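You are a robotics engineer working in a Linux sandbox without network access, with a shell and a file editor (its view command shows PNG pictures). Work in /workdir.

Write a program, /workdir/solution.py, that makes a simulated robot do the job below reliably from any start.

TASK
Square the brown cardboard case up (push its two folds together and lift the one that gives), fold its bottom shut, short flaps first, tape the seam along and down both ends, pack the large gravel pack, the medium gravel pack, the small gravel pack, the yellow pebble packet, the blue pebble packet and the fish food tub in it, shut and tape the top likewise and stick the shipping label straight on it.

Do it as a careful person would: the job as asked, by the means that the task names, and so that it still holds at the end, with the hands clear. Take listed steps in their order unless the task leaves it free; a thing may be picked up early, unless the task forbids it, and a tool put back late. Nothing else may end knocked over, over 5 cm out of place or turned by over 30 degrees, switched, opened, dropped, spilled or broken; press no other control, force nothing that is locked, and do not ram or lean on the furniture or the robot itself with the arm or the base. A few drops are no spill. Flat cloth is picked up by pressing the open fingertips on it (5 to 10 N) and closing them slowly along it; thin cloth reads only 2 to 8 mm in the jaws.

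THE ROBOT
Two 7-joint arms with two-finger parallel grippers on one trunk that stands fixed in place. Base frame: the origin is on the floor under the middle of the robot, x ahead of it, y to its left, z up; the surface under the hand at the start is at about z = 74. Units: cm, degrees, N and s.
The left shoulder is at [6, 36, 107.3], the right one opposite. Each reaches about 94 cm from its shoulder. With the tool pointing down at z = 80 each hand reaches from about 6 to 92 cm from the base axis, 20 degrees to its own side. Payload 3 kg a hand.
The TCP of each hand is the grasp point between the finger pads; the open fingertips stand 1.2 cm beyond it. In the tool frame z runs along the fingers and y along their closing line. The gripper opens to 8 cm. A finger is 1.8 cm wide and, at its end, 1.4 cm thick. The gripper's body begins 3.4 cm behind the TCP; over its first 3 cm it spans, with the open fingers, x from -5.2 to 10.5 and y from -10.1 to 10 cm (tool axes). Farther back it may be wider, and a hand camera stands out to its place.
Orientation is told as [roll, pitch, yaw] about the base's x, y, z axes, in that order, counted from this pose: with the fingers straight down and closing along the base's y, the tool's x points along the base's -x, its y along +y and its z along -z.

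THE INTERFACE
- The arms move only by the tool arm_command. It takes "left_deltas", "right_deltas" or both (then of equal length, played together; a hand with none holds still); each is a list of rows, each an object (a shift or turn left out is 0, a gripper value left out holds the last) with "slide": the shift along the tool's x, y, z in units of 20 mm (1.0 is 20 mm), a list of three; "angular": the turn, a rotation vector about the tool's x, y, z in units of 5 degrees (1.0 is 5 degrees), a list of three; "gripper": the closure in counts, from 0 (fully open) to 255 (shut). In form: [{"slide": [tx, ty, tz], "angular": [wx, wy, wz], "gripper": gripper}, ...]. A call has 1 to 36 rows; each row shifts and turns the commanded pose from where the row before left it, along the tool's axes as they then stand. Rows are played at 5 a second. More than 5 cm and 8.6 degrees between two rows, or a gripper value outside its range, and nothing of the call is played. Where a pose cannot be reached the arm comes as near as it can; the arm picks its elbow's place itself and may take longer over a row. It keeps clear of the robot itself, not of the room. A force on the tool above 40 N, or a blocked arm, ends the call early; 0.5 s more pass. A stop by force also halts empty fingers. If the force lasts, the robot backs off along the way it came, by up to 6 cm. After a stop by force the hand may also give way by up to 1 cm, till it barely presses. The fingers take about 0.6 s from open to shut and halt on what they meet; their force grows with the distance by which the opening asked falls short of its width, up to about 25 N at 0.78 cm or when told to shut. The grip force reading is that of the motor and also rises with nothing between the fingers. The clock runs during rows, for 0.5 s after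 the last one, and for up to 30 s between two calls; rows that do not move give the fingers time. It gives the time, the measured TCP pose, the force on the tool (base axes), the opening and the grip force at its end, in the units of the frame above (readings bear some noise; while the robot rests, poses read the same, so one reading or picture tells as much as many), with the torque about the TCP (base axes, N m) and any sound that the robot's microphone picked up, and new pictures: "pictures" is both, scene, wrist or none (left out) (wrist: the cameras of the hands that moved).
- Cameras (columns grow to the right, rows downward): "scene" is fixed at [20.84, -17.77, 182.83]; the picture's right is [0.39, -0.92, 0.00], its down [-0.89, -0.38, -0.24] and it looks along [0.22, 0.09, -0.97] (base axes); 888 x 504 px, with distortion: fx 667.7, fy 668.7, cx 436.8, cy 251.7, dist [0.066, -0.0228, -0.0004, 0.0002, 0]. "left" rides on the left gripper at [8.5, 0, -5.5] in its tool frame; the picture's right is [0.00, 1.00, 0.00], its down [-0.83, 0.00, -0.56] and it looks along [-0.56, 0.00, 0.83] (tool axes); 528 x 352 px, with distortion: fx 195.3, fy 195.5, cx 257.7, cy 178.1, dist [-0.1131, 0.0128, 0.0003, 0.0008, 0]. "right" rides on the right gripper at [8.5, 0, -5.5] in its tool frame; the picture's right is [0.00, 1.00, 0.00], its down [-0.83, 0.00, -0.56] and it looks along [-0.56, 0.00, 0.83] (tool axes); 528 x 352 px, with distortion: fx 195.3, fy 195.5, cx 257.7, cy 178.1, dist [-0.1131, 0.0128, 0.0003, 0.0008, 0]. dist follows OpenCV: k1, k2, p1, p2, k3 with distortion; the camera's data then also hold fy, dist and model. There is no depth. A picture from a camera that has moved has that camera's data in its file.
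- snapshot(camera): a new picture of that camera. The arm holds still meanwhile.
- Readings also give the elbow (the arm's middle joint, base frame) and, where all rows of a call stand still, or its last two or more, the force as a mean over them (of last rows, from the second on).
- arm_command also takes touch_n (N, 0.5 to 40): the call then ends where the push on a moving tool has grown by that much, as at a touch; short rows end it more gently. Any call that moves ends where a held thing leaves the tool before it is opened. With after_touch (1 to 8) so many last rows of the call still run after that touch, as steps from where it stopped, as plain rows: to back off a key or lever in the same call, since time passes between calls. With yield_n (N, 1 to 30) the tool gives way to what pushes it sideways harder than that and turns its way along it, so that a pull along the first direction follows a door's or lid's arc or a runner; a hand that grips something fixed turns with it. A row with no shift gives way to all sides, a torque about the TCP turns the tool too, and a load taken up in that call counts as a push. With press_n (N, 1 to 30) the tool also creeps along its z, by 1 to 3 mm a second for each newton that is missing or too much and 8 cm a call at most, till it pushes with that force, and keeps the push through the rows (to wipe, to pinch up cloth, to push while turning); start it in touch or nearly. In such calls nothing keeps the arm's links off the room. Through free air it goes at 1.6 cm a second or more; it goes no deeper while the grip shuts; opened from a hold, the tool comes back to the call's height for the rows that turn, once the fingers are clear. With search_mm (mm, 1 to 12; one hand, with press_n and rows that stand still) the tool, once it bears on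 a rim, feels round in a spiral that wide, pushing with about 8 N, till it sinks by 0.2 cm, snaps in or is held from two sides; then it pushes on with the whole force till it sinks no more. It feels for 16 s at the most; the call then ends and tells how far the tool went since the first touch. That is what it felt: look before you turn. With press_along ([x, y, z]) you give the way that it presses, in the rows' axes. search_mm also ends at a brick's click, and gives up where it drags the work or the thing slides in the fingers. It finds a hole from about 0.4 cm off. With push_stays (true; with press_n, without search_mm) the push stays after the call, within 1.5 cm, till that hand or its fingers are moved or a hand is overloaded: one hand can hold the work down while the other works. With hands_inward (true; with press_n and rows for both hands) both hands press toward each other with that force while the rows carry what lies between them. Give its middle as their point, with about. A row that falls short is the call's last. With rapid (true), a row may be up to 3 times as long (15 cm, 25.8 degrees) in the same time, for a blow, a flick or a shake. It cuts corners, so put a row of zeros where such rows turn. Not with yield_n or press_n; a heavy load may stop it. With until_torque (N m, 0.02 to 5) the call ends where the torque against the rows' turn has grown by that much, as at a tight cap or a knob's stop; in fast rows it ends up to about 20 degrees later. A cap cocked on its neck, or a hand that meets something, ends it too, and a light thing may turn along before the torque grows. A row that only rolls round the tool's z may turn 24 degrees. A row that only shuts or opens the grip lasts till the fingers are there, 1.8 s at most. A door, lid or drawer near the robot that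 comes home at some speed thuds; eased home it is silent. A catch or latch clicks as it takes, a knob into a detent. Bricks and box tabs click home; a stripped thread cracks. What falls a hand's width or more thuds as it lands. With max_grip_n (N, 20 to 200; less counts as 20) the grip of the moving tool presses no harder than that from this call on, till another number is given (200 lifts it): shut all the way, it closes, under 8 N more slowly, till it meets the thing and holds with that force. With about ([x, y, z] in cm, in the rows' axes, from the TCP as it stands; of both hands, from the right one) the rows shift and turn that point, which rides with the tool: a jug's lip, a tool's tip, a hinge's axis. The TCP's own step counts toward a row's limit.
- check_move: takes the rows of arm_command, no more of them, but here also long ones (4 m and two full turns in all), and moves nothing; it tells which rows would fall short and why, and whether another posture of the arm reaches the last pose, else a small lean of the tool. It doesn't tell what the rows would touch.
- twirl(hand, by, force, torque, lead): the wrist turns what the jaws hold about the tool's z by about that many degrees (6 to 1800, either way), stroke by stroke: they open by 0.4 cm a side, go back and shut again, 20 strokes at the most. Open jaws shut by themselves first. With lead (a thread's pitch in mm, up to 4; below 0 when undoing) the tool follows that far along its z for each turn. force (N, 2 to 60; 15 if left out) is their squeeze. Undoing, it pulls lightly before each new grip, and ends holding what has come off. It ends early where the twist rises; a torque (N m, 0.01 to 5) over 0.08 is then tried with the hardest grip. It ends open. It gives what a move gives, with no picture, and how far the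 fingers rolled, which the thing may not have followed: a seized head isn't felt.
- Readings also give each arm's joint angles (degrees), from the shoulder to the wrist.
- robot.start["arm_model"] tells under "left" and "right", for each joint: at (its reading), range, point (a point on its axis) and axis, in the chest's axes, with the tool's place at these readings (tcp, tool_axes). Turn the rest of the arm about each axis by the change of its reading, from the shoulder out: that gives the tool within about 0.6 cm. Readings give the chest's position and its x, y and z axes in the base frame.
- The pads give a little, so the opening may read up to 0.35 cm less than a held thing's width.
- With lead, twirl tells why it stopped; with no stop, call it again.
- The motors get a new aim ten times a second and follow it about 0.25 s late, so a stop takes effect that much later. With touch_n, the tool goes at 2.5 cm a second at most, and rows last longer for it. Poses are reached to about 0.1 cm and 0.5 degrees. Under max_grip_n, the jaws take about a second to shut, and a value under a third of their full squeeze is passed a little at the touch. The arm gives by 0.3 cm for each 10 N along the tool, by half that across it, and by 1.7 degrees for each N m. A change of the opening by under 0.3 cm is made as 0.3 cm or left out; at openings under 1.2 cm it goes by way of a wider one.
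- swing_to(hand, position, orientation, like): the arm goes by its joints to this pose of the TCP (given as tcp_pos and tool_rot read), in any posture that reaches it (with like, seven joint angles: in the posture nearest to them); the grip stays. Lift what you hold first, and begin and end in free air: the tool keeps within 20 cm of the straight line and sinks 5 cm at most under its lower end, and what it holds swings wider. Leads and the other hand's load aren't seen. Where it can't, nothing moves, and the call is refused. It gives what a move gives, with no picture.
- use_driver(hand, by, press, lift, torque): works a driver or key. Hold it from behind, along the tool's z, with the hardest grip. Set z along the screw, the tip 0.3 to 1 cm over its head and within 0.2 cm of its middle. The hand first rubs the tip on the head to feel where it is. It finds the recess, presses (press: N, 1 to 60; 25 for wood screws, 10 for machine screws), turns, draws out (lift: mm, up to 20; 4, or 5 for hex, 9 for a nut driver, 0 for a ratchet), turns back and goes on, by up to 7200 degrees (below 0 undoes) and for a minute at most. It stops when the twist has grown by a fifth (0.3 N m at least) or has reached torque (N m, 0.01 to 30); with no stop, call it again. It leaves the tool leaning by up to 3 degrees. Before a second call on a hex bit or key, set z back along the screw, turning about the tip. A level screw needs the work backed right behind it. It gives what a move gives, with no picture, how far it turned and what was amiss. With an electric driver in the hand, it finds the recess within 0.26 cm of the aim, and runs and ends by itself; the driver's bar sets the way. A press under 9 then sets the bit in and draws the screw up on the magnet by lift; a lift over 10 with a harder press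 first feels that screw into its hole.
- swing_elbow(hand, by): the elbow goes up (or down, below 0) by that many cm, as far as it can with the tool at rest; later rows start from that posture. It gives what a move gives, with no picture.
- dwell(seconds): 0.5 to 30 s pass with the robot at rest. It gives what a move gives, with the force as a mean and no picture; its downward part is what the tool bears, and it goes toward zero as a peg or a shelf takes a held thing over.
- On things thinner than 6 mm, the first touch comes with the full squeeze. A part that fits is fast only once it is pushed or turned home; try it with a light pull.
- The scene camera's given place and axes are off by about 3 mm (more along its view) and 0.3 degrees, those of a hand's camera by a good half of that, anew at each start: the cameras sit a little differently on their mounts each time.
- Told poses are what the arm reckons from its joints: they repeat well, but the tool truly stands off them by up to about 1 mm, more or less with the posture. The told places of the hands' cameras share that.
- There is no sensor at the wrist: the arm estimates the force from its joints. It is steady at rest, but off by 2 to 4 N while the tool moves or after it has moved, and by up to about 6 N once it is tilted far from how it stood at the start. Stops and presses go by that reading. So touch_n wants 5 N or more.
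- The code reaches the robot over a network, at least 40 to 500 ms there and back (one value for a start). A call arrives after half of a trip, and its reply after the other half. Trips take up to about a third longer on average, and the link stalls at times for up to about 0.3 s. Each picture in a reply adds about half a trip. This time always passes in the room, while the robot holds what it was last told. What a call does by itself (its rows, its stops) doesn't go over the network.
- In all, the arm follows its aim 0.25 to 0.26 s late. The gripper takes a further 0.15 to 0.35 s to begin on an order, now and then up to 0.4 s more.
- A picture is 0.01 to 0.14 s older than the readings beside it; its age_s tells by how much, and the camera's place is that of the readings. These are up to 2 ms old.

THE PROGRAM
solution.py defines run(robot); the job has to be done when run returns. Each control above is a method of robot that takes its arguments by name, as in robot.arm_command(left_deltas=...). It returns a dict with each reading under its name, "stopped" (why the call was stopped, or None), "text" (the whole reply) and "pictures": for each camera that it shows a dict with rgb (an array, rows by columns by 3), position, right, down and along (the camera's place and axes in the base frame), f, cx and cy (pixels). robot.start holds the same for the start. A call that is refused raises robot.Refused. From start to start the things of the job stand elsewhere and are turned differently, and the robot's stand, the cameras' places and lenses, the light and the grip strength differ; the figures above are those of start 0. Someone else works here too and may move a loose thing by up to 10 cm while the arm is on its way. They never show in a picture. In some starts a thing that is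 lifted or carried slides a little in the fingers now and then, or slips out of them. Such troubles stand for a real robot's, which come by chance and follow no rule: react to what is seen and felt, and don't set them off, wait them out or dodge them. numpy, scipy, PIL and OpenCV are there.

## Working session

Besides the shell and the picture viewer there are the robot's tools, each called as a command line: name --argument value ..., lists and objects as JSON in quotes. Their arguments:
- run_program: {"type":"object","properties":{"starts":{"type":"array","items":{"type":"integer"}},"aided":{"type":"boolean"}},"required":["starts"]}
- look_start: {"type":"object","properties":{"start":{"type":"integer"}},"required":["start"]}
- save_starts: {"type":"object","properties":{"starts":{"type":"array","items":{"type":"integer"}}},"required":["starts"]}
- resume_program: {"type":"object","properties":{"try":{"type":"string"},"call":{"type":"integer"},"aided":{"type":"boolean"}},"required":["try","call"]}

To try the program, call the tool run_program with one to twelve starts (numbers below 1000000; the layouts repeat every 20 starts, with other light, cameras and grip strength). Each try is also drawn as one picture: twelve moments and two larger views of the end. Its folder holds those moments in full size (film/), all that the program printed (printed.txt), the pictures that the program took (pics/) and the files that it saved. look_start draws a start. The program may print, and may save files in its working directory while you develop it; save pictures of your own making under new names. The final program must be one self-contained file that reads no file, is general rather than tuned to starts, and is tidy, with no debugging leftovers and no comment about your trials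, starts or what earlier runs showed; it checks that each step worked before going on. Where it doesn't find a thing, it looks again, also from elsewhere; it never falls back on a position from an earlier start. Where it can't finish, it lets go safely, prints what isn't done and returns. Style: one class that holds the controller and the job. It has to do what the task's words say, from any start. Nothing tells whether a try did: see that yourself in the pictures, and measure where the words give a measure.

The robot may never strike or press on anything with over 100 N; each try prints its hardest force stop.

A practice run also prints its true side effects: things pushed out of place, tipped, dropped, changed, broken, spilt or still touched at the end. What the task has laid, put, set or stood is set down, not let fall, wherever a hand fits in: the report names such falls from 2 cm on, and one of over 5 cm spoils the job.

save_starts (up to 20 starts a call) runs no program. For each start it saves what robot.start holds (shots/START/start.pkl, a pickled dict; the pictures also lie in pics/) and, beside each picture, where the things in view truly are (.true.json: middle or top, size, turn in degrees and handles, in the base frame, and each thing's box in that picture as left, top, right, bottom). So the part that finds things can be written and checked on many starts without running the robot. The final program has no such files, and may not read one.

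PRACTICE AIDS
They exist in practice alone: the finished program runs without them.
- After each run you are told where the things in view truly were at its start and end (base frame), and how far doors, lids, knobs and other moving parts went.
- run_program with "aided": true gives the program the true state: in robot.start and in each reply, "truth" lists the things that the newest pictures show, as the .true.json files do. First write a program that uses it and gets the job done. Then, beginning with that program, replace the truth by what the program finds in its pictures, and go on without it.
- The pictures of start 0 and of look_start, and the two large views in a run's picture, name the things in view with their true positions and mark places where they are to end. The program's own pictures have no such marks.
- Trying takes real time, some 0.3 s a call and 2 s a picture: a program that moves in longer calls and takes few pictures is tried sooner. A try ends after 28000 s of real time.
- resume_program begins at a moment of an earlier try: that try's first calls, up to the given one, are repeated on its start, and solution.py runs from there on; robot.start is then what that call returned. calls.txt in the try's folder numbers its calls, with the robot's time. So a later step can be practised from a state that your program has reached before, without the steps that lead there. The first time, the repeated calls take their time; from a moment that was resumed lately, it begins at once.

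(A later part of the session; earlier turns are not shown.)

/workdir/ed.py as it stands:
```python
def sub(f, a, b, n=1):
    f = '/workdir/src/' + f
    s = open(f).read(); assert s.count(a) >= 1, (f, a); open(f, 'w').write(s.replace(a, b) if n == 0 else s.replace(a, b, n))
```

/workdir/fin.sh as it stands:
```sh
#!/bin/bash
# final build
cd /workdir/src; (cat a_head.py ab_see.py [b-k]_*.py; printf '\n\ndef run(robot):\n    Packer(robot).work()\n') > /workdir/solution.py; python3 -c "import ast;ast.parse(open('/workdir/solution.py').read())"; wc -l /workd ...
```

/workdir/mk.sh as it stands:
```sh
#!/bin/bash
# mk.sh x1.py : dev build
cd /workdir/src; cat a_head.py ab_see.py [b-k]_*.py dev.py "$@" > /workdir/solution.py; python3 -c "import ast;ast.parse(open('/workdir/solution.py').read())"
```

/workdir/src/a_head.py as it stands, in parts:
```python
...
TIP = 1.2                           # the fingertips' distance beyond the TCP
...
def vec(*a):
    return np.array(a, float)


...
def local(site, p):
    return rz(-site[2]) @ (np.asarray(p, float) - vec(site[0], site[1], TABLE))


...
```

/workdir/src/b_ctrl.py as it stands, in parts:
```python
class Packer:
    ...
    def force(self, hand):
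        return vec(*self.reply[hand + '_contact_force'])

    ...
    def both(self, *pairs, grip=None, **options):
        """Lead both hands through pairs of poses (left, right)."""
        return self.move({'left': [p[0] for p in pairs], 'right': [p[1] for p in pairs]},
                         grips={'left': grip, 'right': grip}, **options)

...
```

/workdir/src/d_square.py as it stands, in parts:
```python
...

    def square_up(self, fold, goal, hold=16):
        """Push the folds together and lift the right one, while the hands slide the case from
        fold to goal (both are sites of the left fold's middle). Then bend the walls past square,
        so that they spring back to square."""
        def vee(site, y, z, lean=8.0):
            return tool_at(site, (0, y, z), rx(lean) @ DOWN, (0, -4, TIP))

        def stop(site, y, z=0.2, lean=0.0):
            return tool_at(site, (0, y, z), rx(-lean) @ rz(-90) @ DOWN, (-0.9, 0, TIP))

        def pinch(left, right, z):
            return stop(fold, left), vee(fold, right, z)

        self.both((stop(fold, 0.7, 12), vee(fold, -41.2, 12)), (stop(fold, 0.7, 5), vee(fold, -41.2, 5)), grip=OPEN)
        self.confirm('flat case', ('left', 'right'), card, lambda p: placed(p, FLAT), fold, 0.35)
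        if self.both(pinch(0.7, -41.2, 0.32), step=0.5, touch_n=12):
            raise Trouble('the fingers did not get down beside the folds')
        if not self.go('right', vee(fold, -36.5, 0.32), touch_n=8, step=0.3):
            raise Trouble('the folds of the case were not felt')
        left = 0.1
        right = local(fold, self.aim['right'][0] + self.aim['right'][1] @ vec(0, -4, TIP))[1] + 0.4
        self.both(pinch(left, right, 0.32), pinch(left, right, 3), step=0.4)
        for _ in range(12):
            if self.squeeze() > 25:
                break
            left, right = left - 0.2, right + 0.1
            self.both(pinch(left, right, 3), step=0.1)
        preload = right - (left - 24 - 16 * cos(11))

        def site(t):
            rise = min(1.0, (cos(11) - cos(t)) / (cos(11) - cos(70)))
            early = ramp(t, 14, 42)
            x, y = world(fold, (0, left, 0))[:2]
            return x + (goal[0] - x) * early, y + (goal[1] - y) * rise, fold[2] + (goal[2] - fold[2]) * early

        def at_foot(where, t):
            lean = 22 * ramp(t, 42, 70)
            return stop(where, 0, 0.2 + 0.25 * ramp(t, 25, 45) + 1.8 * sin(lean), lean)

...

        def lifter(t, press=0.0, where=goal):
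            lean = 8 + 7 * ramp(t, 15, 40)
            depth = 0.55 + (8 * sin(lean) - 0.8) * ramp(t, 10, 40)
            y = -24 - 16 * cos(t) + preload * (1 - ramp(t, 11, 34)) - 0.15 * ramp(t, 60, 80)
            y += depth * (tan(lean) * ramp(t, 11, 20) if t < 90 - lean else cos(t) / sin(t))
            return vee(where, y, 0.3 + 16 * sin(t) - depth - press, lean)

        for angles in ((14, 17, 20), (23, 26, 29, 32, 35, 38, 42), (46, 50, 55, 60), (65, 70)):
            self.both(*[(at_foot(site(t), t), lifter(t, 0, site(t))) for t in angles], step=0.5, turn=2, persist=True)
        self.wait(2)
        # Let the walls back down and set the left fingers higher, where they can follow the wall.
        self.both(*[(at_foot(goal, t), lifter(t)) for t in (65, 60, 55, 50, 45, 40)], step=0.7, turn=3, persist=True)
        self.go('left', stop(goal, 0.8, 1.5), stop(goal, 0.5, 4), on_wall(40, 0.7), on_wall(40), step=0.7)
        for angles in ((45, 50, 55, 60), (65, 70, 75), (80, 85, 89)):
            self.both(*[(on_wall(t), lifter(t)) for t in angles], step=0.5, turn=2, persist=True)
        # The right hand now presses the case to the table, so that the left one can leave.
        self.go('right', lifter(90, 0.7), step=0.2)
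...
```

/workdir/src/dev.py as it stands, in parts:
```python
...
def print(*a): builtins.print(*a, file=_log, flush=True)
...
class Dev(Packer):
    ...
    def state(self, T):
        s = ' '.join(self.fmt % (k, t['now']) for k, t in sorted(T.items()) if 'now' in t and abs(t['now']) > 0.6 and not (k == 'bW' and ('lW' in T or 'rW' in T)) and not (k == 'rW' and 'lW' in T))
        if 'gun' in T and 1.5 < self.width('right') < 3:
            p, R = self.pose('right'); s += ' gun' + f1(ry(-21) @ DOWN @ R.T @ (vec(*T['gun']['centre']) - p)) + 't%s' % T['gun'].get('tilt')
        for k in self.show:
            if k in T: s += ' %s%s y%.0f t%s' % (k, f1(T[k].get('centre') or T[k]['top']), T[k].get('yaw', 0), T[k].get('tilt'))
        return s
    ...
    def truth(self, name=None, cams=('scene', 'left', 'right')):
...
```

```bash
cd /workdir && for s in 214 10 14; do echo == $s; grep square_up runs/122_start$s/log.txt | cut -c1-110 | sed -n 2,20p; done; sed -n 28,42p runs/121_start214/calls.txt | tr '\n' '|'; echo; sed -n 28,42p runs/122_start214/calls.txt | tr '\n' '|'
```

```text
== 214
square_up:724 L(40.7 3.5 75.4) F(-1 0 -2) R(44.9 -35.3 76.2) F(1 -2 1)  
square_up:726 R(44.7 -33.1 76.1) F(2 -2 0)  touch
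square_up:730 L(40.8 3.6 75.4) F(-3 13 3) R(44.6 -33.1 78.8) F(2 -10 -3)  
square_up:735 L(40.8 3.6 75.4) F(-4 16 3) R(44.6 -33.1 78.9) F(4 -14 -3)  
square_up:735 L(40.8 3.4 75.4) F(-3 20 4) R(44.6 -33.1 78.9) F(4 -19 -1)  
square_up:735 L(40.8 3.4 75.3) F(-5 24 5) R(44.6 -33.1 79.0) F(5 -21 0)  
square_up:735 L(40.8 3.4 75.3) F(-4 27 4) R(44.7 -33.1 79.0) F(4 -25 1)  
square_up:760 L(41.4 2.0 75.3) F(-6 17 6) R(44.4 -34.1 81.1) F(4 -14 1)  
square_up:760 L(43.3 -3.2 75.5) F(0 4 -2) R(43.3 -36.5 85.5) F(2 -4 -1)  
square_up:760 L(43.3 -8.7 75.7) F(-1 5 -4) R(43.3 -38.4 88.7) F(1 -3 3)  
square_up:760 L(43.3 -12.4 75.7) F(0 2 -2) R(43.3 -39.8 89.9) F(2 -2 4)  
square_up:763 L(43.3 -12.8 75.5) F(-1 0 -2) R(43.2 -46.4 85.0) F(1 1 1)  
square_up:764 L(43.4 -15.7 78.3) F(-3 7 4)  
square_up:766 L(43.5 -14.1 78.7) F(-3 5 11) R(43.3 -42.3 88.6) F(2 -5 0)  
square_up:766 L(43.3 -13.0 78.1) F(-1 1 0) R(43.3 -38.4 90.2) F(2 -5 3)  
square_up:766 L(43.3 -12.2 78.0) F(-1 0 -2) R(43.3 -35.0 90.7) F(1 -4 2)  
square_up:768 R(43.3 -34.9 90.7) F(-4 -5 18)  
square_up:769 L(43.3 -11.7 78.0) F(0 -2 -2)  
square_up:770 L(43.2 3.1 99.3) F(0 0 -1)  
== 10
square_up:724 L(49.3 2.5 75.4) F(0 -1 0) R(49.1 -36.5 76.0) F(0 -1 2)  
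square_up:726 R(49.1 -34.0 76.0) F(-1 -2 1)  touch
square_up:730 L(49.4 2.6 75.4) F(0 12 0) R(49.2 -34.1 78.8) F(0 -10 0)  
square_up:735 L(49.4 2.6 75.4) F(-1 15 3) R(49.2 -34.1 78.9) F(0 -13 0)  
square_up:735 L(49.4 2.5 75.4) F(-2 21 7) R(49.2 -34.2 78.9) F(0 -18 1)  
square_up:735 L(49.4 2.4 75.4) F(-1 19 2) R(49.2 -34.2 78.9) F(0 -17 2)  
square_up:735 L(49.5 2.3 75.3) F(-1 25 7) R(49.2 -34.2 79.0) F(0 -22 2)  
square_up:735 L(49.5 2.3 75.3) F(2 26 4) R(49.3 -34.2 79.0) F(0 -26 4)  
square_up:760 L(49.3 0.9 75.3) F(0 16 3) R(49.1 -35.0 81.1) F(0 -14 3)  
square_up:760 L(48.6 -4.0 75.5) F(0 4 -2) R(48.4 -37.3 85.4) F(0 -4 1)  
square_up:760 L(48.6 -9.0 75.7) F(0 4 -2) R(48.4 -38.7 88.7) F(0 -3 0)  
square_up:760 L(48.6 -12.4 75.8) F(0 3 -3) R(48.4 -39.8 89.9) F(-2 -4 4)  
square_up:763 L(48.6 -12.8 75.5) F(-1 1 0) R(48.4 -46.3 85.0) F(-1 -1 -1)  
square_up:764 L(48.6 -15.7 78.3) F(0 5 5)  
square_up:766 L(48.7 -14.0 78.7) F(1 5 10) R(48.5 -42.3 88.7) F(-1 -7 2)  
square_up:766 L(48.6 -13.1 78.2) F(1 2 1) R(48.4 -38.4 90.2) F(-2 -4 4)  
square_up:766 L(48.6 -12.2 78.1) F(1 5 0) R(48.4 -35.0 90.7) F(-2 -3 3)  
square_up:768 R(48.4 -34.8 90.7) F(-6 -4 17)  
square_up:769 L(48.6 -11.7 78.0) F(1 2 0)  
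== 14
square_up:724 L(41.1 3.5 75.4) F(-1 1 0) R(45.4 -35.3 76.1) F(1 -2 0)  
square_up:726 R(45.1 -33.1 76.0) F(0 -3 0)  touch
square_up:730 L(41.2 3.5 75.4) F(-2 12 3) R(45.1 -33.1 78.7) F(2 -13 -1)  
square_up:735 L(41.2 3.5 75.4) F(-2 16 4) R(45.1 -33.1 78.8) F(2 -15 0)  
square_up:735 L(41.2 3.3 75.3) F(-3 18 5) R(45.1 -33.1 78.9) F(2 -18 1)  
square_up:735 L(41.2 3.2 75.3) F(-2 23 8) R(45.2 -33.1 79.0) F(2 -22 3)  
square_up:735 L(41.2 3.2 75.3) F(-4 27 7) R(45.1 -33.1 79.0) F(4 -24 3)  
square_up:760 L(41.7 1.9 75.3) F(-5 20 6) R(44.8 -34.0 81.1) F(3 -16 2)  
square_up:760 L(43.5 -3.3 75.5) F(0 6 -1) R(43.5 -36.5 85.5) F(0 -4 1)  
square_up:760 L(43.5 -8.8 75.7) F(-3 6 -4) R(43.5 -38.4 88.7) F(0 -4 2)  
square_up:760 L(43.5 -12.4 75.7) F(-3 4 -5) R(43.5 -39.6 90.0) F(2 -3 3)  
square_up:763 L(43.5 -12.9 75.5) F(-2 5 0) R(43.5 -46.3 85.1) F(1 -4 3)  
square_up:764 L(43.6 -15.8 78.5) F(-2 6 8)  
square_up:766 L(43.6 -14.2 79.0) F(-2 7 18) R(43.5 -42.2 88.6) F(1 -8 1)  
square_up:766 L(43.5 -13.2 78.2) F(-2 5 2) R(43.5 -38.3 90.2) F(0 -5 0)  
square_up:766 L(43.5 -12.4 78.1) F(-2 4 -1) R(43.4 -34.9 90.8) F(2 -4 2)  
square_up:768 R(43.5 -34.7 90.7) F(-3 -5 18)  
square_up:769 L(43.5 -11.8 78.1) F(0 1 -2)  
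square_up:770 L(43.5 3.0 99.2) F(-2 1 -1)  
28 44.8 s snapshot|29 45.3 s snapshot|30 48.4 s arm_command|31 51.2 s arm_command|32 53.9 s arm_command|33 55.2 s arm_command|34 56.7 s arm_command|35 58.2 s arm_command|36 59.5 s arm_command|37 61.0 s arm_command|38 62.9 s arm_command|39 64.9 s arm_command|40 66.3 s arm_command|41 68.6 s arm_command|42 70.1 s arm_command|
28 45.3 s snapshot|29 45.8 s snapshot|30 48.9 s arm_command|31 51.9 s arm_command|32 54.5 s arm_command|33 56.1 s arm_command|34 57.4 s arm_command|35 58.8 s arm_command|36 60.1 s arm_command|37 62.1 s arm_command|38 66.2 s arm_command|39 69.9 s arm_command|40 72.4 s arm_command|41 75.3 s dwell|42 78.6 s arm_command|
```

```bash
cd /workdir && cat > src/x20.py <<'EOF'
def main(b):
    print('\n'.join(l for l in b.reply['text'].split('\n') if not l.startswith('truth'))[:1300])
    b.show = ('case',)
    print(b.state(b.truth(None, ('left', 'right', 'scene'))))
EOF
./mk.sh x20.py
```

```text
(no output)
```

resume_program --try "121_start214" --call 38 --aided true

```text
start 214: the program ran to its end; ended at 65 s after 3 calls; force stops 1, the hardest at 43 N; side effects: order box right is still touched; order box left is still touched; picture: runs/123_start214/film.png
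truly, at the start (base frame, cm): brown cardboard case middle [42.0, -8.1, 74.1], turned -83.0 degrees; large gravel pack middle [31.4, 13.4, 76.3], turned -93.0 degrees; brown cardboard case inside top [37.6, -8.6, 82.3], turned -83.0 degrees; medium gravel pack middle [39.7, 13.2, 76.0], turned -90.0 degrees; small gravel pack middle [48.0, 13.1, 75.8], turned -87.0 degrees; yellow pebble packet middle [31.6, 24.1, 75.7], turned -89.0 degrees; blue pebble packet middle [39.9, 23.9, 75.7], turned -94.0 degrees; fish food tub middle [48.2, 23.8, 76.3], turned -91.0 degrees; shipping label middle [64.8, -44.0, 81.5], turned -91.0 degrees; order tray middle [39.8, 17.7, 74.6], turned -91.0 degrees; brown cardboard case back top flap middle [52.9, -22.9, 75.0], turned to 0.0 degrees (shut 90.0, open 0.0); brown cardboard case back wall middle [43.9, -24.0, 75.0], turned to 178.0 degrees (shut 90.0, open 0.0); teal t-shirt middle [71.1, 32.9, 77.4], its own corners (two of the hem, then the upper outer ends) [[72.3, 29.7, 75.2], [72.9, 32.3, 74.5], [79.7, 38.8, 74.5], [61.2, 30.2, 74.6]], the middle of its top edge [69.4, 37.3, 74.6], 21% lying open; pink washing tub middle [71.0, 32.8, 77.5], turned 0.0 degrees; brown cardboard case back bottom flap middle [34.9, -25.0, 75.0], turned to 0.0 degrees (shut 90.0, open 0.0); cardboard case leaflet middle [76.3, -12.1, 87.3], turned -91.0 degrees
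truly, at the end (base frame, cm): brown cardboard case middle [42.5, -10.4, 74.7], turned -84.0 degrees; large gravel pack middle [31.4, 13.4, 76.3], turned -93.0 degrees; brown cardboard case inside top [38.0, -10.6, 82.8], turned -84.0 degrees; medium gravel pack middle [39.7, 13.2, 76.0], turned -90.0 degrees; small gravel pack middle [48.0, 13.1, 75.8], turned -87.0 degrees; yellow pebble packet middle [31.6, 24.1, 75.7], turned -89.0 degrees; blue pebble packet middle [39.9, 23.9, 75.7], turned -94.0 degrees; shipping label middle [64.8, -44.0, 81.5], turned -91.0 degrees; brown cardboard case back wall middle [44.1, -25.9, 78.7], turned to 169.1 degrees (shut 90.0, open 0.0); brown cardboard case left wall middle [42.0, -6.2, 76.3], turned to 10.9 degrees (shut 90.0, open 0.0); brown cardboard case right bottom flap middle [36.0, -31.1, 77.0], turned to -0.0 degrees (shut 90.0, open 0.0); brown cardboard case back bottom flap middle [35.2, -26.9, 78.7], turned to -0.0 degrees (shut 90.0, open 0.0); brown cardboard case left bottom flap middle [33.4, -7.2, 76.3], turned to 0.2 degrees (shut 90.0, open 0.0); brown cardboard case left top flap middle [50.7, -5.3, 76.3], turned to 0.0 degrees (shut 90.0, open 0.0); brown cardboard case back top flap middle [53.1, -24.9, 78.7], turned to -0.0 degrees (shut 90.0, open 0.0); order tray middle [39.8, 17.7, 74.6], turned -91.0 degrees
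truly, parts that move: brown cardboard case back top flap turns from 90 (shut) to 0 (open) degrees: 0 at the start, 0 to 0 on the way, -0 at the end; brown cardboard case back wall turns from 90 (shut) to 0 (open) degrees: 178 at the start, 167.5 to 178 on the way, 169.1 at the end; brown cardboard case back bottom flap turns from 90 (shut) to 0 (open) degrees: 0 at the start, 0 to 0 on the way, -0 at the end; brown cardboard case front top flap turns from 90 (shut) to 0 (open) degrees: 0 at the start, 0 to 0 on the way, 0 at the end; brown cardboard case left top flap turns from 90 (shut) to 0 (open) degrees: 0 at the start, 0 to 0 on the way, 0 at the end; brown cardboard case left wall turns from 90 (shut) to 0 (open) degrees: 2 at the start, 2 to 12.6 on the way, 10.9 at the end; brown cardboard case left bottom flap turns from 90 (shut) to 0 (open) degrees: 0 at the start, 0 to 0.2 on the way, 0.2 at the end; brown cardboard case front bottom flap turns from 90 (shut) to 0 (open) degrees: 0 at the start, 0 to 0.1 on the way, 0.1 at the end
```

```bash
cd /workdir && cut -c1-260 runs/123_start214/log.txt
```

```text
clock: 62.9
left_tcp_pos: [40.96, 2.38, 75.25]
left_tool_rot: [-0.2, 1.5, -83.8]
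left_contact_force: [-1.4, 3.1, 0.6]
left_torque: [-0.06, 0.11, -0.1]
left_width: 8.0
left_grip_force: 0.0
left_joint angles: [24.6, 30.0, 15.3, 135.4, -27.7, 18.7, -19.3]
left_elbow: [25.69, 24.57, 130.7]
right_tcp_pos: [44.86, -34.1, 80.24]
right_tool_rot: [7.5, -0.6, 5.8]
right_contact_force: [1.5, -3.7, 0.3]
right_torque: [-0.29, 0.06, -0.15]
right_width: 8.0
right_grip_force: 0.0
right_joint angles: [3.1, 11.1, 1.9, 155.7, 29.6, 14.5, -29.6]
right_elbow: [20.09, -35.0, 136.7]
left joints allow a turn about the tool's z of: [210.0, -200.0]
right joints allow a turn about the tool's z of: [160.0, -250.0]
chest position: [-0.0, -0.02, 107.31]
chest axes: [[1.0, -0.0001, 0.0], [0.0001, 1.0, 0.0001], [0.0, -0.0001, 1.0]]
stops so far: 1, the hardest at 43 N
stopped in row 6 (left hand): the force on the tool passed its limit at 43 N (the readings are from after the stop); the commanded pose is now the measured one
  truth None t=63 lW=11 case(42.5 -10.4 74.7) y-84 t2
lW=11 case(42.5 -10.4 74.7) y-84 t2
confirm 
```

```bash
cd /workdir && grep "flat case" runs/122_start214/log.txt | head; cat > tmp/mkx.py <<'EOF'
import sys
s=open('/workdir/src/d_square.py').read()
a=s.index("    def square_up"); b=s.index("        self.both((stop(fold, 0.7, 12)"); c=s.index("        preload = "); d=s.index("        for angles in ((14, 17, 20)")
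body=s[a:b]+'''        left = 0.1 - 1.0
        right = local(fold, vec(44.7, -33.1, 76.1) + vee(fold, 0, 0)[1] @ vec(0, -4, TIP))[1] + 0.4 + 0.5
        self.aim['left'], self.aim['right'] = pinch(left, right, 3)
'''+s[c:d]+"        print('preload', preload, self.force('left'), self.force('right'))\n"+sys.argv[1]+'\n'
body='\n'.join(l[4:] for l in body.split('\n'))
open('/workdir/src/x21.py','w').write(body+'''
def main(b):
    b.verbose = True; b.show = ('case',)
    square_up(b, (40.9, 1.9, 7), (43.5, -14, 0))
    print(b.state(b.truth(None, ('left', 'right', 'scene'))))
''')
EOF
python3 tmp/mkx.py "        for t in (12, 13, 14, 15.5, 17, 18.5, 20, 23, 26):
            self.both((at_foot(site(t), t), lifter(t, 0, site(t))), step=0.25, turn=2, persist=True)
            print(t, self.state(self.truth(None, ('left', 'right'))))"; ./mk.sh x21.py
```

```text
c14 flat case(40.5 3.7 6.5)  err(nan nan nan) q0.63 
c26 flat case(40.9 1.8 6.1)  err(nan nan nan) q0.64 
```

resume_program --try "121_start214" --call 37 --aided true

```text
start 214: the program ran to its end; ended at 85 s after 30 calls; force stops 0; side effects: order box right is still touched; order box left is still touched; picture: runs/124_start214/film.png
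truly, at the start (base frame, cm): brown cardboard case middle [42.0, -8.1, 74.1], turned -83.0 degrees; large gravel pack middle [31.4, 13.4, 76.3], turned -93.0 degrees; brown cardboard case inside top [37.6, -8.6, 82.3], turned -83.0 degrees; medium gravel pack middle [39.7, 13.2, 76.0], turned -90.0 degrees; small gravel pack middle [48.0, 13.1, 75.8], turned -87.0 degrees; yellow pebble packet middle [31.6, 24.1, 75.7], turned -89.0 degrees; blue pebble packet middle [39.9, 23.9, 75.7], turned -94.0 degrees; fish food tub middle [48.2, 23.8, 76.3], turned -91.0 degrees; shipping label middle [64.8, -44.0, 81.5], turned -91.0 degrees; order tray middle [39.8, 17.7, 74.6], turned -91.0 degrees; brown cardboard case back top flap middle [52.9, -22.9, 75.0], turned to 0.0 degrees (shut 90.0, open 0.0); brown cardboard case back wall middle [43.9, -24.0, 75.0], turned to 178.0 degrees (shut 90.0, open 0.0); teal t-shirt middle [71.1, 32.9, 77.4], its own corners (two of the hem, then the upper outer ends) [[72.3, 29.7, 75.2], [72.9, 32.3, 74.5], [79.7, 38.8, 74.5], [61.2, 30.2, 74.6]], the middle of its top edge [69.4, 37.3, 74.6], 21% lying open; pink washing tub middle [71.0, 32.8, 77.5], turned 0.0 degrees; brown cardboard case back bottom flap middle [34.9, -25.0, 75.0], turned to 0.0 degrees (shut 90.0, open 0.0); cardboard case leaflet middle [76.3, -12.1, 87.3], turned -91.0 degrees
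truly, at the end (base frame, cm): brown cardboard case middle [42.9, -12.5, 74.2], turned -86.0 degrees; large gravel pack middle [31.4, 13.4, 76.3], turned -93.0 degrees; brown cardboard case inside top [38.4, -12.8, 82.3], turned -86.0 degrees; medium gravel pack middle [39.7, 13.2, 76.0], turned -90.0 degrees; small gravel pack middle [48.0, 13.1, 75.8], turned -87.0 degrees; yellow pebble packet middle [31.6, 24.1, 75.7], turned -89.0 degrees; blue pebble packet middle [39.9, 23.9, 75.7], turned -94.0 degrees; shipping label middle [64.8, -44.0, 81.5], turned -91.0 degrees; brown cardboard case back wall middle [43.8, -26.9, 81.4], turned to 154.4 degrees (shut 90.0, open 0.0); brown cardboard case left wall middle [42.6, -7.6, 77.9], turned to 25.6 degrees (shut 90.0, open 0.0); brown cardboard case right bottom flap middle [35.5, -32.3, 77.6], turned to -0.0 degrees (shut 90.0, open 0.0); brown cardboard case left bottom flap middle [33.9, -8.2, 77.9], turned to 0.2 degrees (shut 90.0, open 0.0); brown cardboard case back bottom flap middle [34.8, -27.5, 81.4], turned to -0.0 degrees (shut 90.0, open 0.0); brown cardboard case left top flap middle [51.2, -7.1, 77.9], turned to 0.0 degrees (shut 90.0, open 0.0); brown cardboard case back top flap middle [52.8, -26.3, 81.4], turned to -0.0 degrees (shut 90.0, open 0.0); brown cardboard case front bottom flap middle [33.8, -13.1, 74.2], turned to 0.0 degrees (shut 90.0, open 0.0)
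truly, parts that move: brown cardboard case back top flap turns from 90 (shut) to 0 (open) degrees: 0 at the start, 0 to 0 on the way, -0 at the end; brown cardboard case back wall turns from 90 (shut) to 0 (open) degrees: 178 at the start, 154.4 to 178 on the way, 154.4 at the end; brown cardboard case back bottom flap turns from 90 (shut) to 0 (open) degrees: 0 at the start, 0 to 0 on the way, -0 at the end; brown cardboard case front top flap turns from 90 (shut) to 0 (open) degrees: 0 at the start, 0 to 0 on the way, 0 at the end; brown cardboard case left top flap turns from 90 (shut) to 0 (open) degrees: 0 at the start, 0 to 0 on the way, 0 at the end; brown cardboard case left wall turns from 90 (shut) to 0 (open) degrees: 2 at the start, 2 to 25.6 on the way, 25.6 at the end; brown cardboard case left bottom flap turns from 90 (shut) to 0 (open) degrees: 0 at the start, 0 to 0.2 on the way, 0.2 at the end; brown cardboard case front bottom flap turns from 90 (shut) to 0 (open) degrees: 0 at the start, 0 to 0 on the way, 0 at the end
```

```bash
cd /workdir && cut -c1-200 runs/124_start214/log.txt | grep -v "truth None"
```

```text
preload 2.509751568962592 [-6.1 30.6  8.8] [  4.7 -24.4   1.7]
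square_up:1686 L(40.7 3.0 75.2) F(-6 31 9) R(44.9 -33.4 79.0) F(5 -23 2) lW=13 case(42.3 -9.8 74.2) y-83 t0 
12 lW=13 case(42.3 -9.8 74.1) y-83 t0
square_up:1686 L(40.7 2.9 75.3) F(-4 29 6) R(45.0 -33.5 79.3) F(5 -22 2) lW=14 case(42.3 -9.9 74.2) y-83 t0 
13 lW=14 case(42.3 -9.9 74.1) y-83 t0
square_up:1686 L(40.7 2.7 75.2) F(-4 26 7) R(44.9 -33.6 79.6) F(4 -21 3) lW=15 case(42.3 -10.1 74.2) y-83 t0 
14 lW=15 case(42.3 -10.1 74.1) y-83 t0
square_up:1686 L(40.8 2.4 75.2) F(-7 27 8) R(44.8 -33.7 80.0) F(4 -20 3) lW=16 case(42.4 -10.3 74.2) y-84 t0 
15.5 lW=16 case(42.4 -10.4 74.2) y-84 t0
square_up:1686 L(40.9 2.2 75.3) F(-7 25 8) R(44.7 -34.0 80.3) F(4 -18 3) lW=18 case(42.4 -10.6 74.2) y-84 t0 
17 lW=18 case(42.4 -10.6 74.2) y-84 t0
square_up:1686 L(41.0 1.9 75.3) F(-6 23 7) R(44.6 -34.1 80.8) F(5 -18 2) lW=19 case(42.5 -10.9 74.2) y-84 t0 
18.5 lW=19 case(42.5 -10.9 74.2) y-84 t0
square_up:1686 L(41.2 1.7 75.2) F(-6 21 7) R(44.5 -34.3 81.1) F(4 -15 2) lW=20 case(42.5 -11.2 74.2) y-85 t0 
20 lW=20 case(42.6 -11.2 74.2) y-85 t0
square_up:1686 L(41.6 1.1 75.3) F(-4 18 5) R(44.4 -34.7 81.9) F(3 -14 3) lW=23 case(42.7 -11.8 74.1) y-85 t0 
23 lW=23 case(42.7 -11.8 74.1) y-85 t0
square_up:1686 L(41.9 0.5 75.2) F(-3 16 2) R(44.2 -35.1 82.5) F(2 -10 2) lW=26 case(42.9 -12.4 74.1) y-86 t0 
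26 lW=26 case(42.9 -12.4 74.2) y-86 t0
lW=26 case(42.9 -12.5 74.2) y-86 t0
confirm 
```

```bash
cd /workdir && cat > tmp/e1.py <<'EOF'
from ed import sub
sub('d_square.py', '''        for angles in ((14, 17, 20), (23, 26, 29, 32, 35, 38, 42), (46, 50, 55, 60), (65, 70)):
''', '''        # While the case is nearly flat its creases have little lever, and need time to give.
        for t in (12, 13, 14, 15.5, 17, 18.5, 20):
            self.both((at_foot(site(t), t), lifter(t, 0, site(t))), step=0.25, turn=2, persist=True)
        for angles in ((23, 26, 29, 32, 35, 38, 42), (46, 50, 55, 60), (65, 70)):
''')
EOF
python3 -c "exec(open('tmp/e1.py').read())"; ./fin.sh; cp solution.py backup/sol_125.py; diff backup/sol_121.py solution.py
```

```text
1486 /workdir/solution.py
759c759,762
<         for angles in ((14, 17, 20), (23, 26, 29, 32, 35, 38, 42), (46, 50, 55, 60), (65, 70)):
---
>         # While the case is nearly flat its creases have little lever, and need time to give.
>         for t in (12, 13, 14, 15.5, 17, 18.5, 20):
>             self.both((at_foot(site(t), t), lifter(t, 0, site(t))), step=0.25, turn=2, persist=True)
>         for angles in ((23, 26, 29, 32, 35, 38, 42), (46, 50, 55, 60), (65, 70)):
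```

run_program --starts '[201,203,205,207,209,215,218,219,234,230,225,232]'

```text
start 201: the program ran to its end; ended at 550 s after 255 calls; force stops 1, the hardest at 40 N; side effects: none; picture: runs/125_start201/film.png
truly, at the start (base frame, cm): brown cardboard case middle [44.5, -13.7, 74.1], turned -95.0 degrees; large gravel pack middle [47.1, 15.1, 76.3], turned 4.0 degrees; brown cardboard case inside top [40.1, -13.3, 82.3], turned -95.0 degrees; medium gravel pack middle [46.2, 23.3, 76.0], turned 7.0 degrees; small gravel pack middle [45.3, 31.6, 75.8], turned 10.0 degrees; yellow pebble packet middle [36.4, 13.9, 75.7], turned 8.0 degrees; blue pebble packet middle [35.6, 22.2, 75.7], turned 3.0 degrees; fish food tub middle [34.7, 30.5, 76.3], turned 6.0 degrees; shipping label middle [63.6, -49.3, 81.5], turned -88.0 degrees; teal t-shirt middle [71.2, 27.9, 77.4], its own corners (two of the hem, then the upper outer ends) [[72.3, 24.7, 75.2], [73.0, 27.3, 74.5], [79.8, 33.7, 74.5], [61.2, 25.2, 74.6]], the middle of its top edge [69.5, 32.3, 74.6], 21% lying open; pink washing tub middle [71.0, 27.8, 77.5], turned 0.0 degrees; order tray middle [41.7, 22.8, 74.6], turned 6.0 degrees; brown cardboard case back top flap middle [52.2, -30.4, 75.0], turned to 0.0 degrees (shut 90.0, open 0.0); brown cardboard case back wall middle [43.2, -29.6, 75.0], turned to 178.0 degrees (shut 90.0, open 0.0); brown cardboard case front top flap middle [53.6, -14.5, 74.1], turned to 0.0 degrees (shut 90.0, open 0.0); brown cardboard case left top flap middle [53.6, -10.4, 74.8], turned to 0.0 degrees (shut 90.0, open 0.0)
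truly, at the end (base frame, cm): brown cardboard case middle [38.0, -23.4, 87.0], turned -90.0 degrees; large gravel pack middle [47.1, 15.1, 76.3], turned 4.0 degrees; brown cardboard case inside top [46.1, -23.4, 91.5], turned -90.0 degrees; medium gravel pack middle [46.2, 23.3, 76.0], turned 7.0 degrees; small gravel pack middle [45.3, 31.6, 75.8], turned 10.0 degrees; yellow pebble packet middle [36.4, 13.9, 75.7], turned 8.0 degrees; blue pebble packet middle [35.6, 22.2, 75.7], turned 3.0 degrees; fish food tub middle [34.7, 30.5, 76.3], turned 6.0 degrees; shipping label middle [63.6, -49.3, 81.5], turned -88.0 degrees; brown cardboard case right bottom flap middle [46.3, -31.9, 91.6], turned to 90.7 degrees (shut 90.0, open 0.0); brown cardboard case right wall middle [46.1, -35.9, 87.0], turned to 87.6 degrees (shut 90.0, open 0.0); brown cardboard case front bottom flap middle [42.0, -23.4, 92.0], turned to 90.4 degrees (shut 90.0, open 0.0); brown cardboard case back bottom flap middle [50.2, -24.1, 92.0], turned to 90.1 degrees (shut 90.0, open 0.0); blue tape gun middle [45.4, -54.3, 81.7], turned -121.0 degrees; brown cardboard case right top flap middle [46.1, -35.9, 78.3], turned to -0.0 degrees (shut 90.0, open 0.0); brown cardboard case left bottom flap middle [46.0, -15.7, 91.6], turned to 91.1 degrees (shut 90.0, open 0.0)
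truly, parts that move: brown cardboard case back top flap turns from 90 (shut) to 0 (open) degrees: 0 at the start, 0 to 0 on the way, -0 at the end; brown cardboard case back wall turns from 90 (shut) to 0 (open) degrees: 178 at the start, 46.5 to 178 on the way, 92.4 at the end; brown cardboard case front top flap turns from 90 (shut) to 0 (open) degrees: 0 at the start, 0 to 1.5 on the way, 1.2 at the end; brown cardboard case left top flap turns from 90 (shut) to 0 (open) degrees: 0 at the start, 0 to 0 on the way, 0 at the end; brown cardboard case left wall turns from 90 (shut) to 0 (open) degrees: 2 at the start, 2 to 133.5 on the way, 87.6 at the end; brown cardboard case back bottom flap turns from 90 (shut) to 0 (open) degrees: 0 at the start, 0 to 90.3 on the way, 90.1 at the end; brown cardboard case front bottom flap turns from 90 (shut) to 0 (open) degrees: 0 at the start, 0 to 90.4 on the way, 90.4 at the end; brown cardboard case left bottom flap turns from 90 (shut) to 0 (open) degrees: 0 at the start, 0 to 149.2 on the way, 91.1 at the end
Trying again, as stopped in row 14 (right hand): the held thing left the tool.
Trying again, as stopped in row 3 (right hand): the force on the tool passed its limit at 40 N (the readings are from after the stop).
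Trying again, as the fingers came down on the tape gun.
Trying again, as the fingers came down on the tape gun.
Trying again, as the fingers came down on the tape gun.
Trying again, as the fingers came down on the tape gun.
Stopped, as the fingers came down on the tape gun. Not done: shutting and taping the bottom, packing the goods, shutting and taping the top, sticking on the label.

start 203: the program ran to its end; ended at 552 s after 254 calls; force stops 0; side effects: tape gun on the floor; picture: runs/125_start203/film.png
truly, at the start (base frame, cm): brown cardboard case middle [45.9, -18.8, 74.1], turned -81.0 degrees; large gravel pack middle [38.3, 20.7, 76.3], turned -180.0 degrees; brown cardboard case inside top [41.5, -19.5, 82.3], turned -81.0 degrees; medium gravel pack middle [38.7, 12.4, 76.0], turned -177.0 degrees; small gravel pack middle [39.0, 4.1, 75.8], turned -174.0 degrees; yellow pebble packet middle [49.0, 21.2, 75.7], turned -176.0 degrees; blue pebble packet middle [49.3, 12.9, 75.7], turned 179.0 degrees; fish food tub middle [49.7, 4.6, 76.3], turned -178.0 degrees; shipping label middle [66.9, -50.0, 81.5], turned -90.0 degrees; teal t-shirt middle [76.2, 27.9, 77.4], its own corners (two of the hem, then the upper outer ends) [[77.3, 24.7, 75.2], [78.0, 27.3, 74.5], [84.8, 33.7, 74.5], [66.2, 25.2, 74.6]], the middle of its top edge [74.5, 32.3, 74.6], 21% lying open; brown cardboard case back top flap middle [57.3, -33.2, 75.0], turned to 0.0 degrees (shut 90.0, open 0.0); pink washing tub middle [76.0, 27.8, 77.5], turned 0.0 degrees; brown cardboard case back wall middle [48.3, -34.6, 75.0], turned to 178.0 degrees (shut 90.0, open 0.0); order tray middle [43.2, 12.6, 74.6], turned -178.0 degrees; label feeder middle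 [70.4, -50.0, 77.7], turned -90.0 degrees; brown cardboard case front top flap middle [54.8, -17.4, 74.1], turned to 0.0 degrees (shut 90.0, open 0.0)
truly, at the end (base frame, cm): brown cardboard case middle [40.2, -25.9, 87.0], turned -91.0 degrees; large gravel pack middle [38.3, 20.7, 76.3], turned -180.0 degrees; brown cardboard case inside top [48.3, -26.0, 91.5], turned -91.0 degrees; medium gravel pack middle [38.7, 12.4, 76.0], turned -177.0 degrees; small gravel pack middle [39.0, 4.1, 75.8], turned -174.0 degrees; yellow pebble packet middle [49.0, 21.2, 75.7], turned -176.0 degrees; blue pebble packet middle [49.3, 12.9, 75.7], turned 179.0 degrees; fish food tub middle [49.7, 4.6, 76.3], turned -178.0 degrees; shipping label middle [66.9, -50.0, 81.5], turned -90.0 degrees; brown cardboard case right bottom flap middle [48.3, -34.4, 91.6], turned to 91.8 degrees (shut 90.0, open 0.0); brown cardboard case right wall middle [48.1, -38.4, 87.0], turned to 88.5 degrees (shut 90.0, open 0.0); brown cardboard case front bottom flap middle [44.3, -26.0, 92.0], turned to 90.4 degrees (shut 90.0, open 0.0); brown cardboard case back bottom flap middle [52.5, -26.5, 92.0], turned to 90.3 degrees (shut 90.0, open 0.0); brown cardboard case left bottom flap middle [48.4, -18.1, 91.4], turned to 93.7 degrees (shut 90.0, open 0.0); brown cardboard case right top flap middle [48.1, -38.4, 78.3], turned to 0.5 degrees (shut 90.0, open 0.0); brown cardboard case back wall middle [56.5, -26.6, 87.0], turned to 91.5 degrees (shut 90.0, open 0.0)
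truly, parts that move: brown cardboard case back top flap turns from 90 (shut) to 0 (open) degrees: 0 at the start, 0 to 0 on the way, 0 at the end; brown cardboard case back wall turns from 90 (shut) to 0 (open) degrees: 178 at the start, 46.7 to 178 on the way, 91.5 at the end; brown cardboard case front top flap turns from 90 (shut) to 0 (open) degrees: 0 at the start, 0 to 0.3 on the way, 0.3 at the end; brown cardboard case back bottom flap turns from 90 (shut) to 0 (open) degrees: 0 at the start, 0 to 90.3 on the way, 90.3 at the end; brown cardboard case left top flap turns from 90 (shut) to 0 (open) degrees: 0 at the start, 0 to 0.6 on the way, 0.6 at the end; brown cardboard case left wall turns from 90 (shut) to 0 (open) degrees: 2 at the start, 2 to 133.3 on the way, 88.5 at the end; brown cardboard case left bottom flap turns from 90 (shut) to 0 (open) degrees: 0 at the start, 0 to 153 on the way, 93.7 at the end; brown cardboard case front bottom flap turns from 90 (shut) to 0 (open) degrees: 0 at the start, 0 to 90.4 on the way, 90.4 at the end
Trying again, as stopped in row 15 (right hand): the held thing left the tool.
Trying again, as the tape gun was not seen as it should be.
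Trying again, as the tape gun was not seen as it should be.
Trying again, as the tape gun was not seen as it should be.
Trying again, as the tape gun was not seen as it should be.
Trying again, as the tape gun was not seen as it should be.
Stopped, as the tape gun was not seen as it should be. Not done: shutting and taping the bottom, packing the goods, shutting and taping the top, sticking on the label.

start 205: the program ran to its end; ended at 1083 s after 528 calls; force stops 0; side effects: none; picture: runs/125_start205/film.png
truly, at the start (base frame, cm): brown cardboard case middle [53.4, -15.6, 74.1], turned -78.0 degrees; large gravel pack middle [45.4, 8.3, 76.3], turned -91.0 degrees; brown cardboard case inside top [49.0, -16.5, 82.3], turned -78.0 degrees; medium gravel pack middle [53.7, 8.4, 76.0], turned -88.0 degrees; small gravel pack middle [62.0, 8.5, 75.8], turned -85.0 degrees; yellow pebble packet middle [45.3, 19.0, 75.7], turned -87.0 degrees; blue pebble packet middle [53.6, 19.1, 75.7], turned -92.0 degrees; fish food tub middle [61.9, 19.2, 76.3], turned -89.0 degrees; shipping label middle [76.5, -50.0, 81.5], turned -90.0 degrees; brown cardboard case back bottom flap middle [47.7, -33.1, 75.0], turned to 0.0 degrees (shut 90.0, open 0.0); brown cardboard case back wall middle [56.5, -31.3, 75.0], turned to 178.0 degrees (shut 90.0, open 0.0); order tray middle [53.6, 12.9, 74.6], turned -89.0 degrees; brown cardboard case front bottom flap middle [44.5, -17.4, 74.1], turned to 0.0 degrees (shut 90.0, open 0.0); brown cardboard case left bottom flap middle [44.0, -13.4, 74.8], turned to 0.0 degrees (shut 90.0, open 0.0); brown cardboard case left wall middle [52.6, -11.7, 74.8], turned to 2.0 degrees (shut 90.0, open 0.0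); brown cardboard case back top flap middle [65.4, -29.5, 75.0], turned to 0.0 degrees (shut 90.0, open 0.0)
truly, at the end (base frame, cm): brown cardboard case middle [60.8, -25.1, 79.1], turned -90.0 degrees; shipping label middle [48.1, -25.6, 84.3], turned 0.0 degrees; brown cardboard case right top flap middle [52.5, -33.6, 83.8], turned to 89.9 degrees (shut 90.0, open 0.0); brown cardboard case back top flap middle [48.5, -25.8, 84.1], turned to 90.2 degrees (shut 90.0, open 0.0); brown cardboard case right wall middle [52.7, -37.6, 79.1], turned to 87.6 degrees (shut 90.0, open 0.0); brown cardboard case back wall middle [44.5, -25.8, 79.1], turned to 92.4 degrees (shut 90.0, open 0.0)
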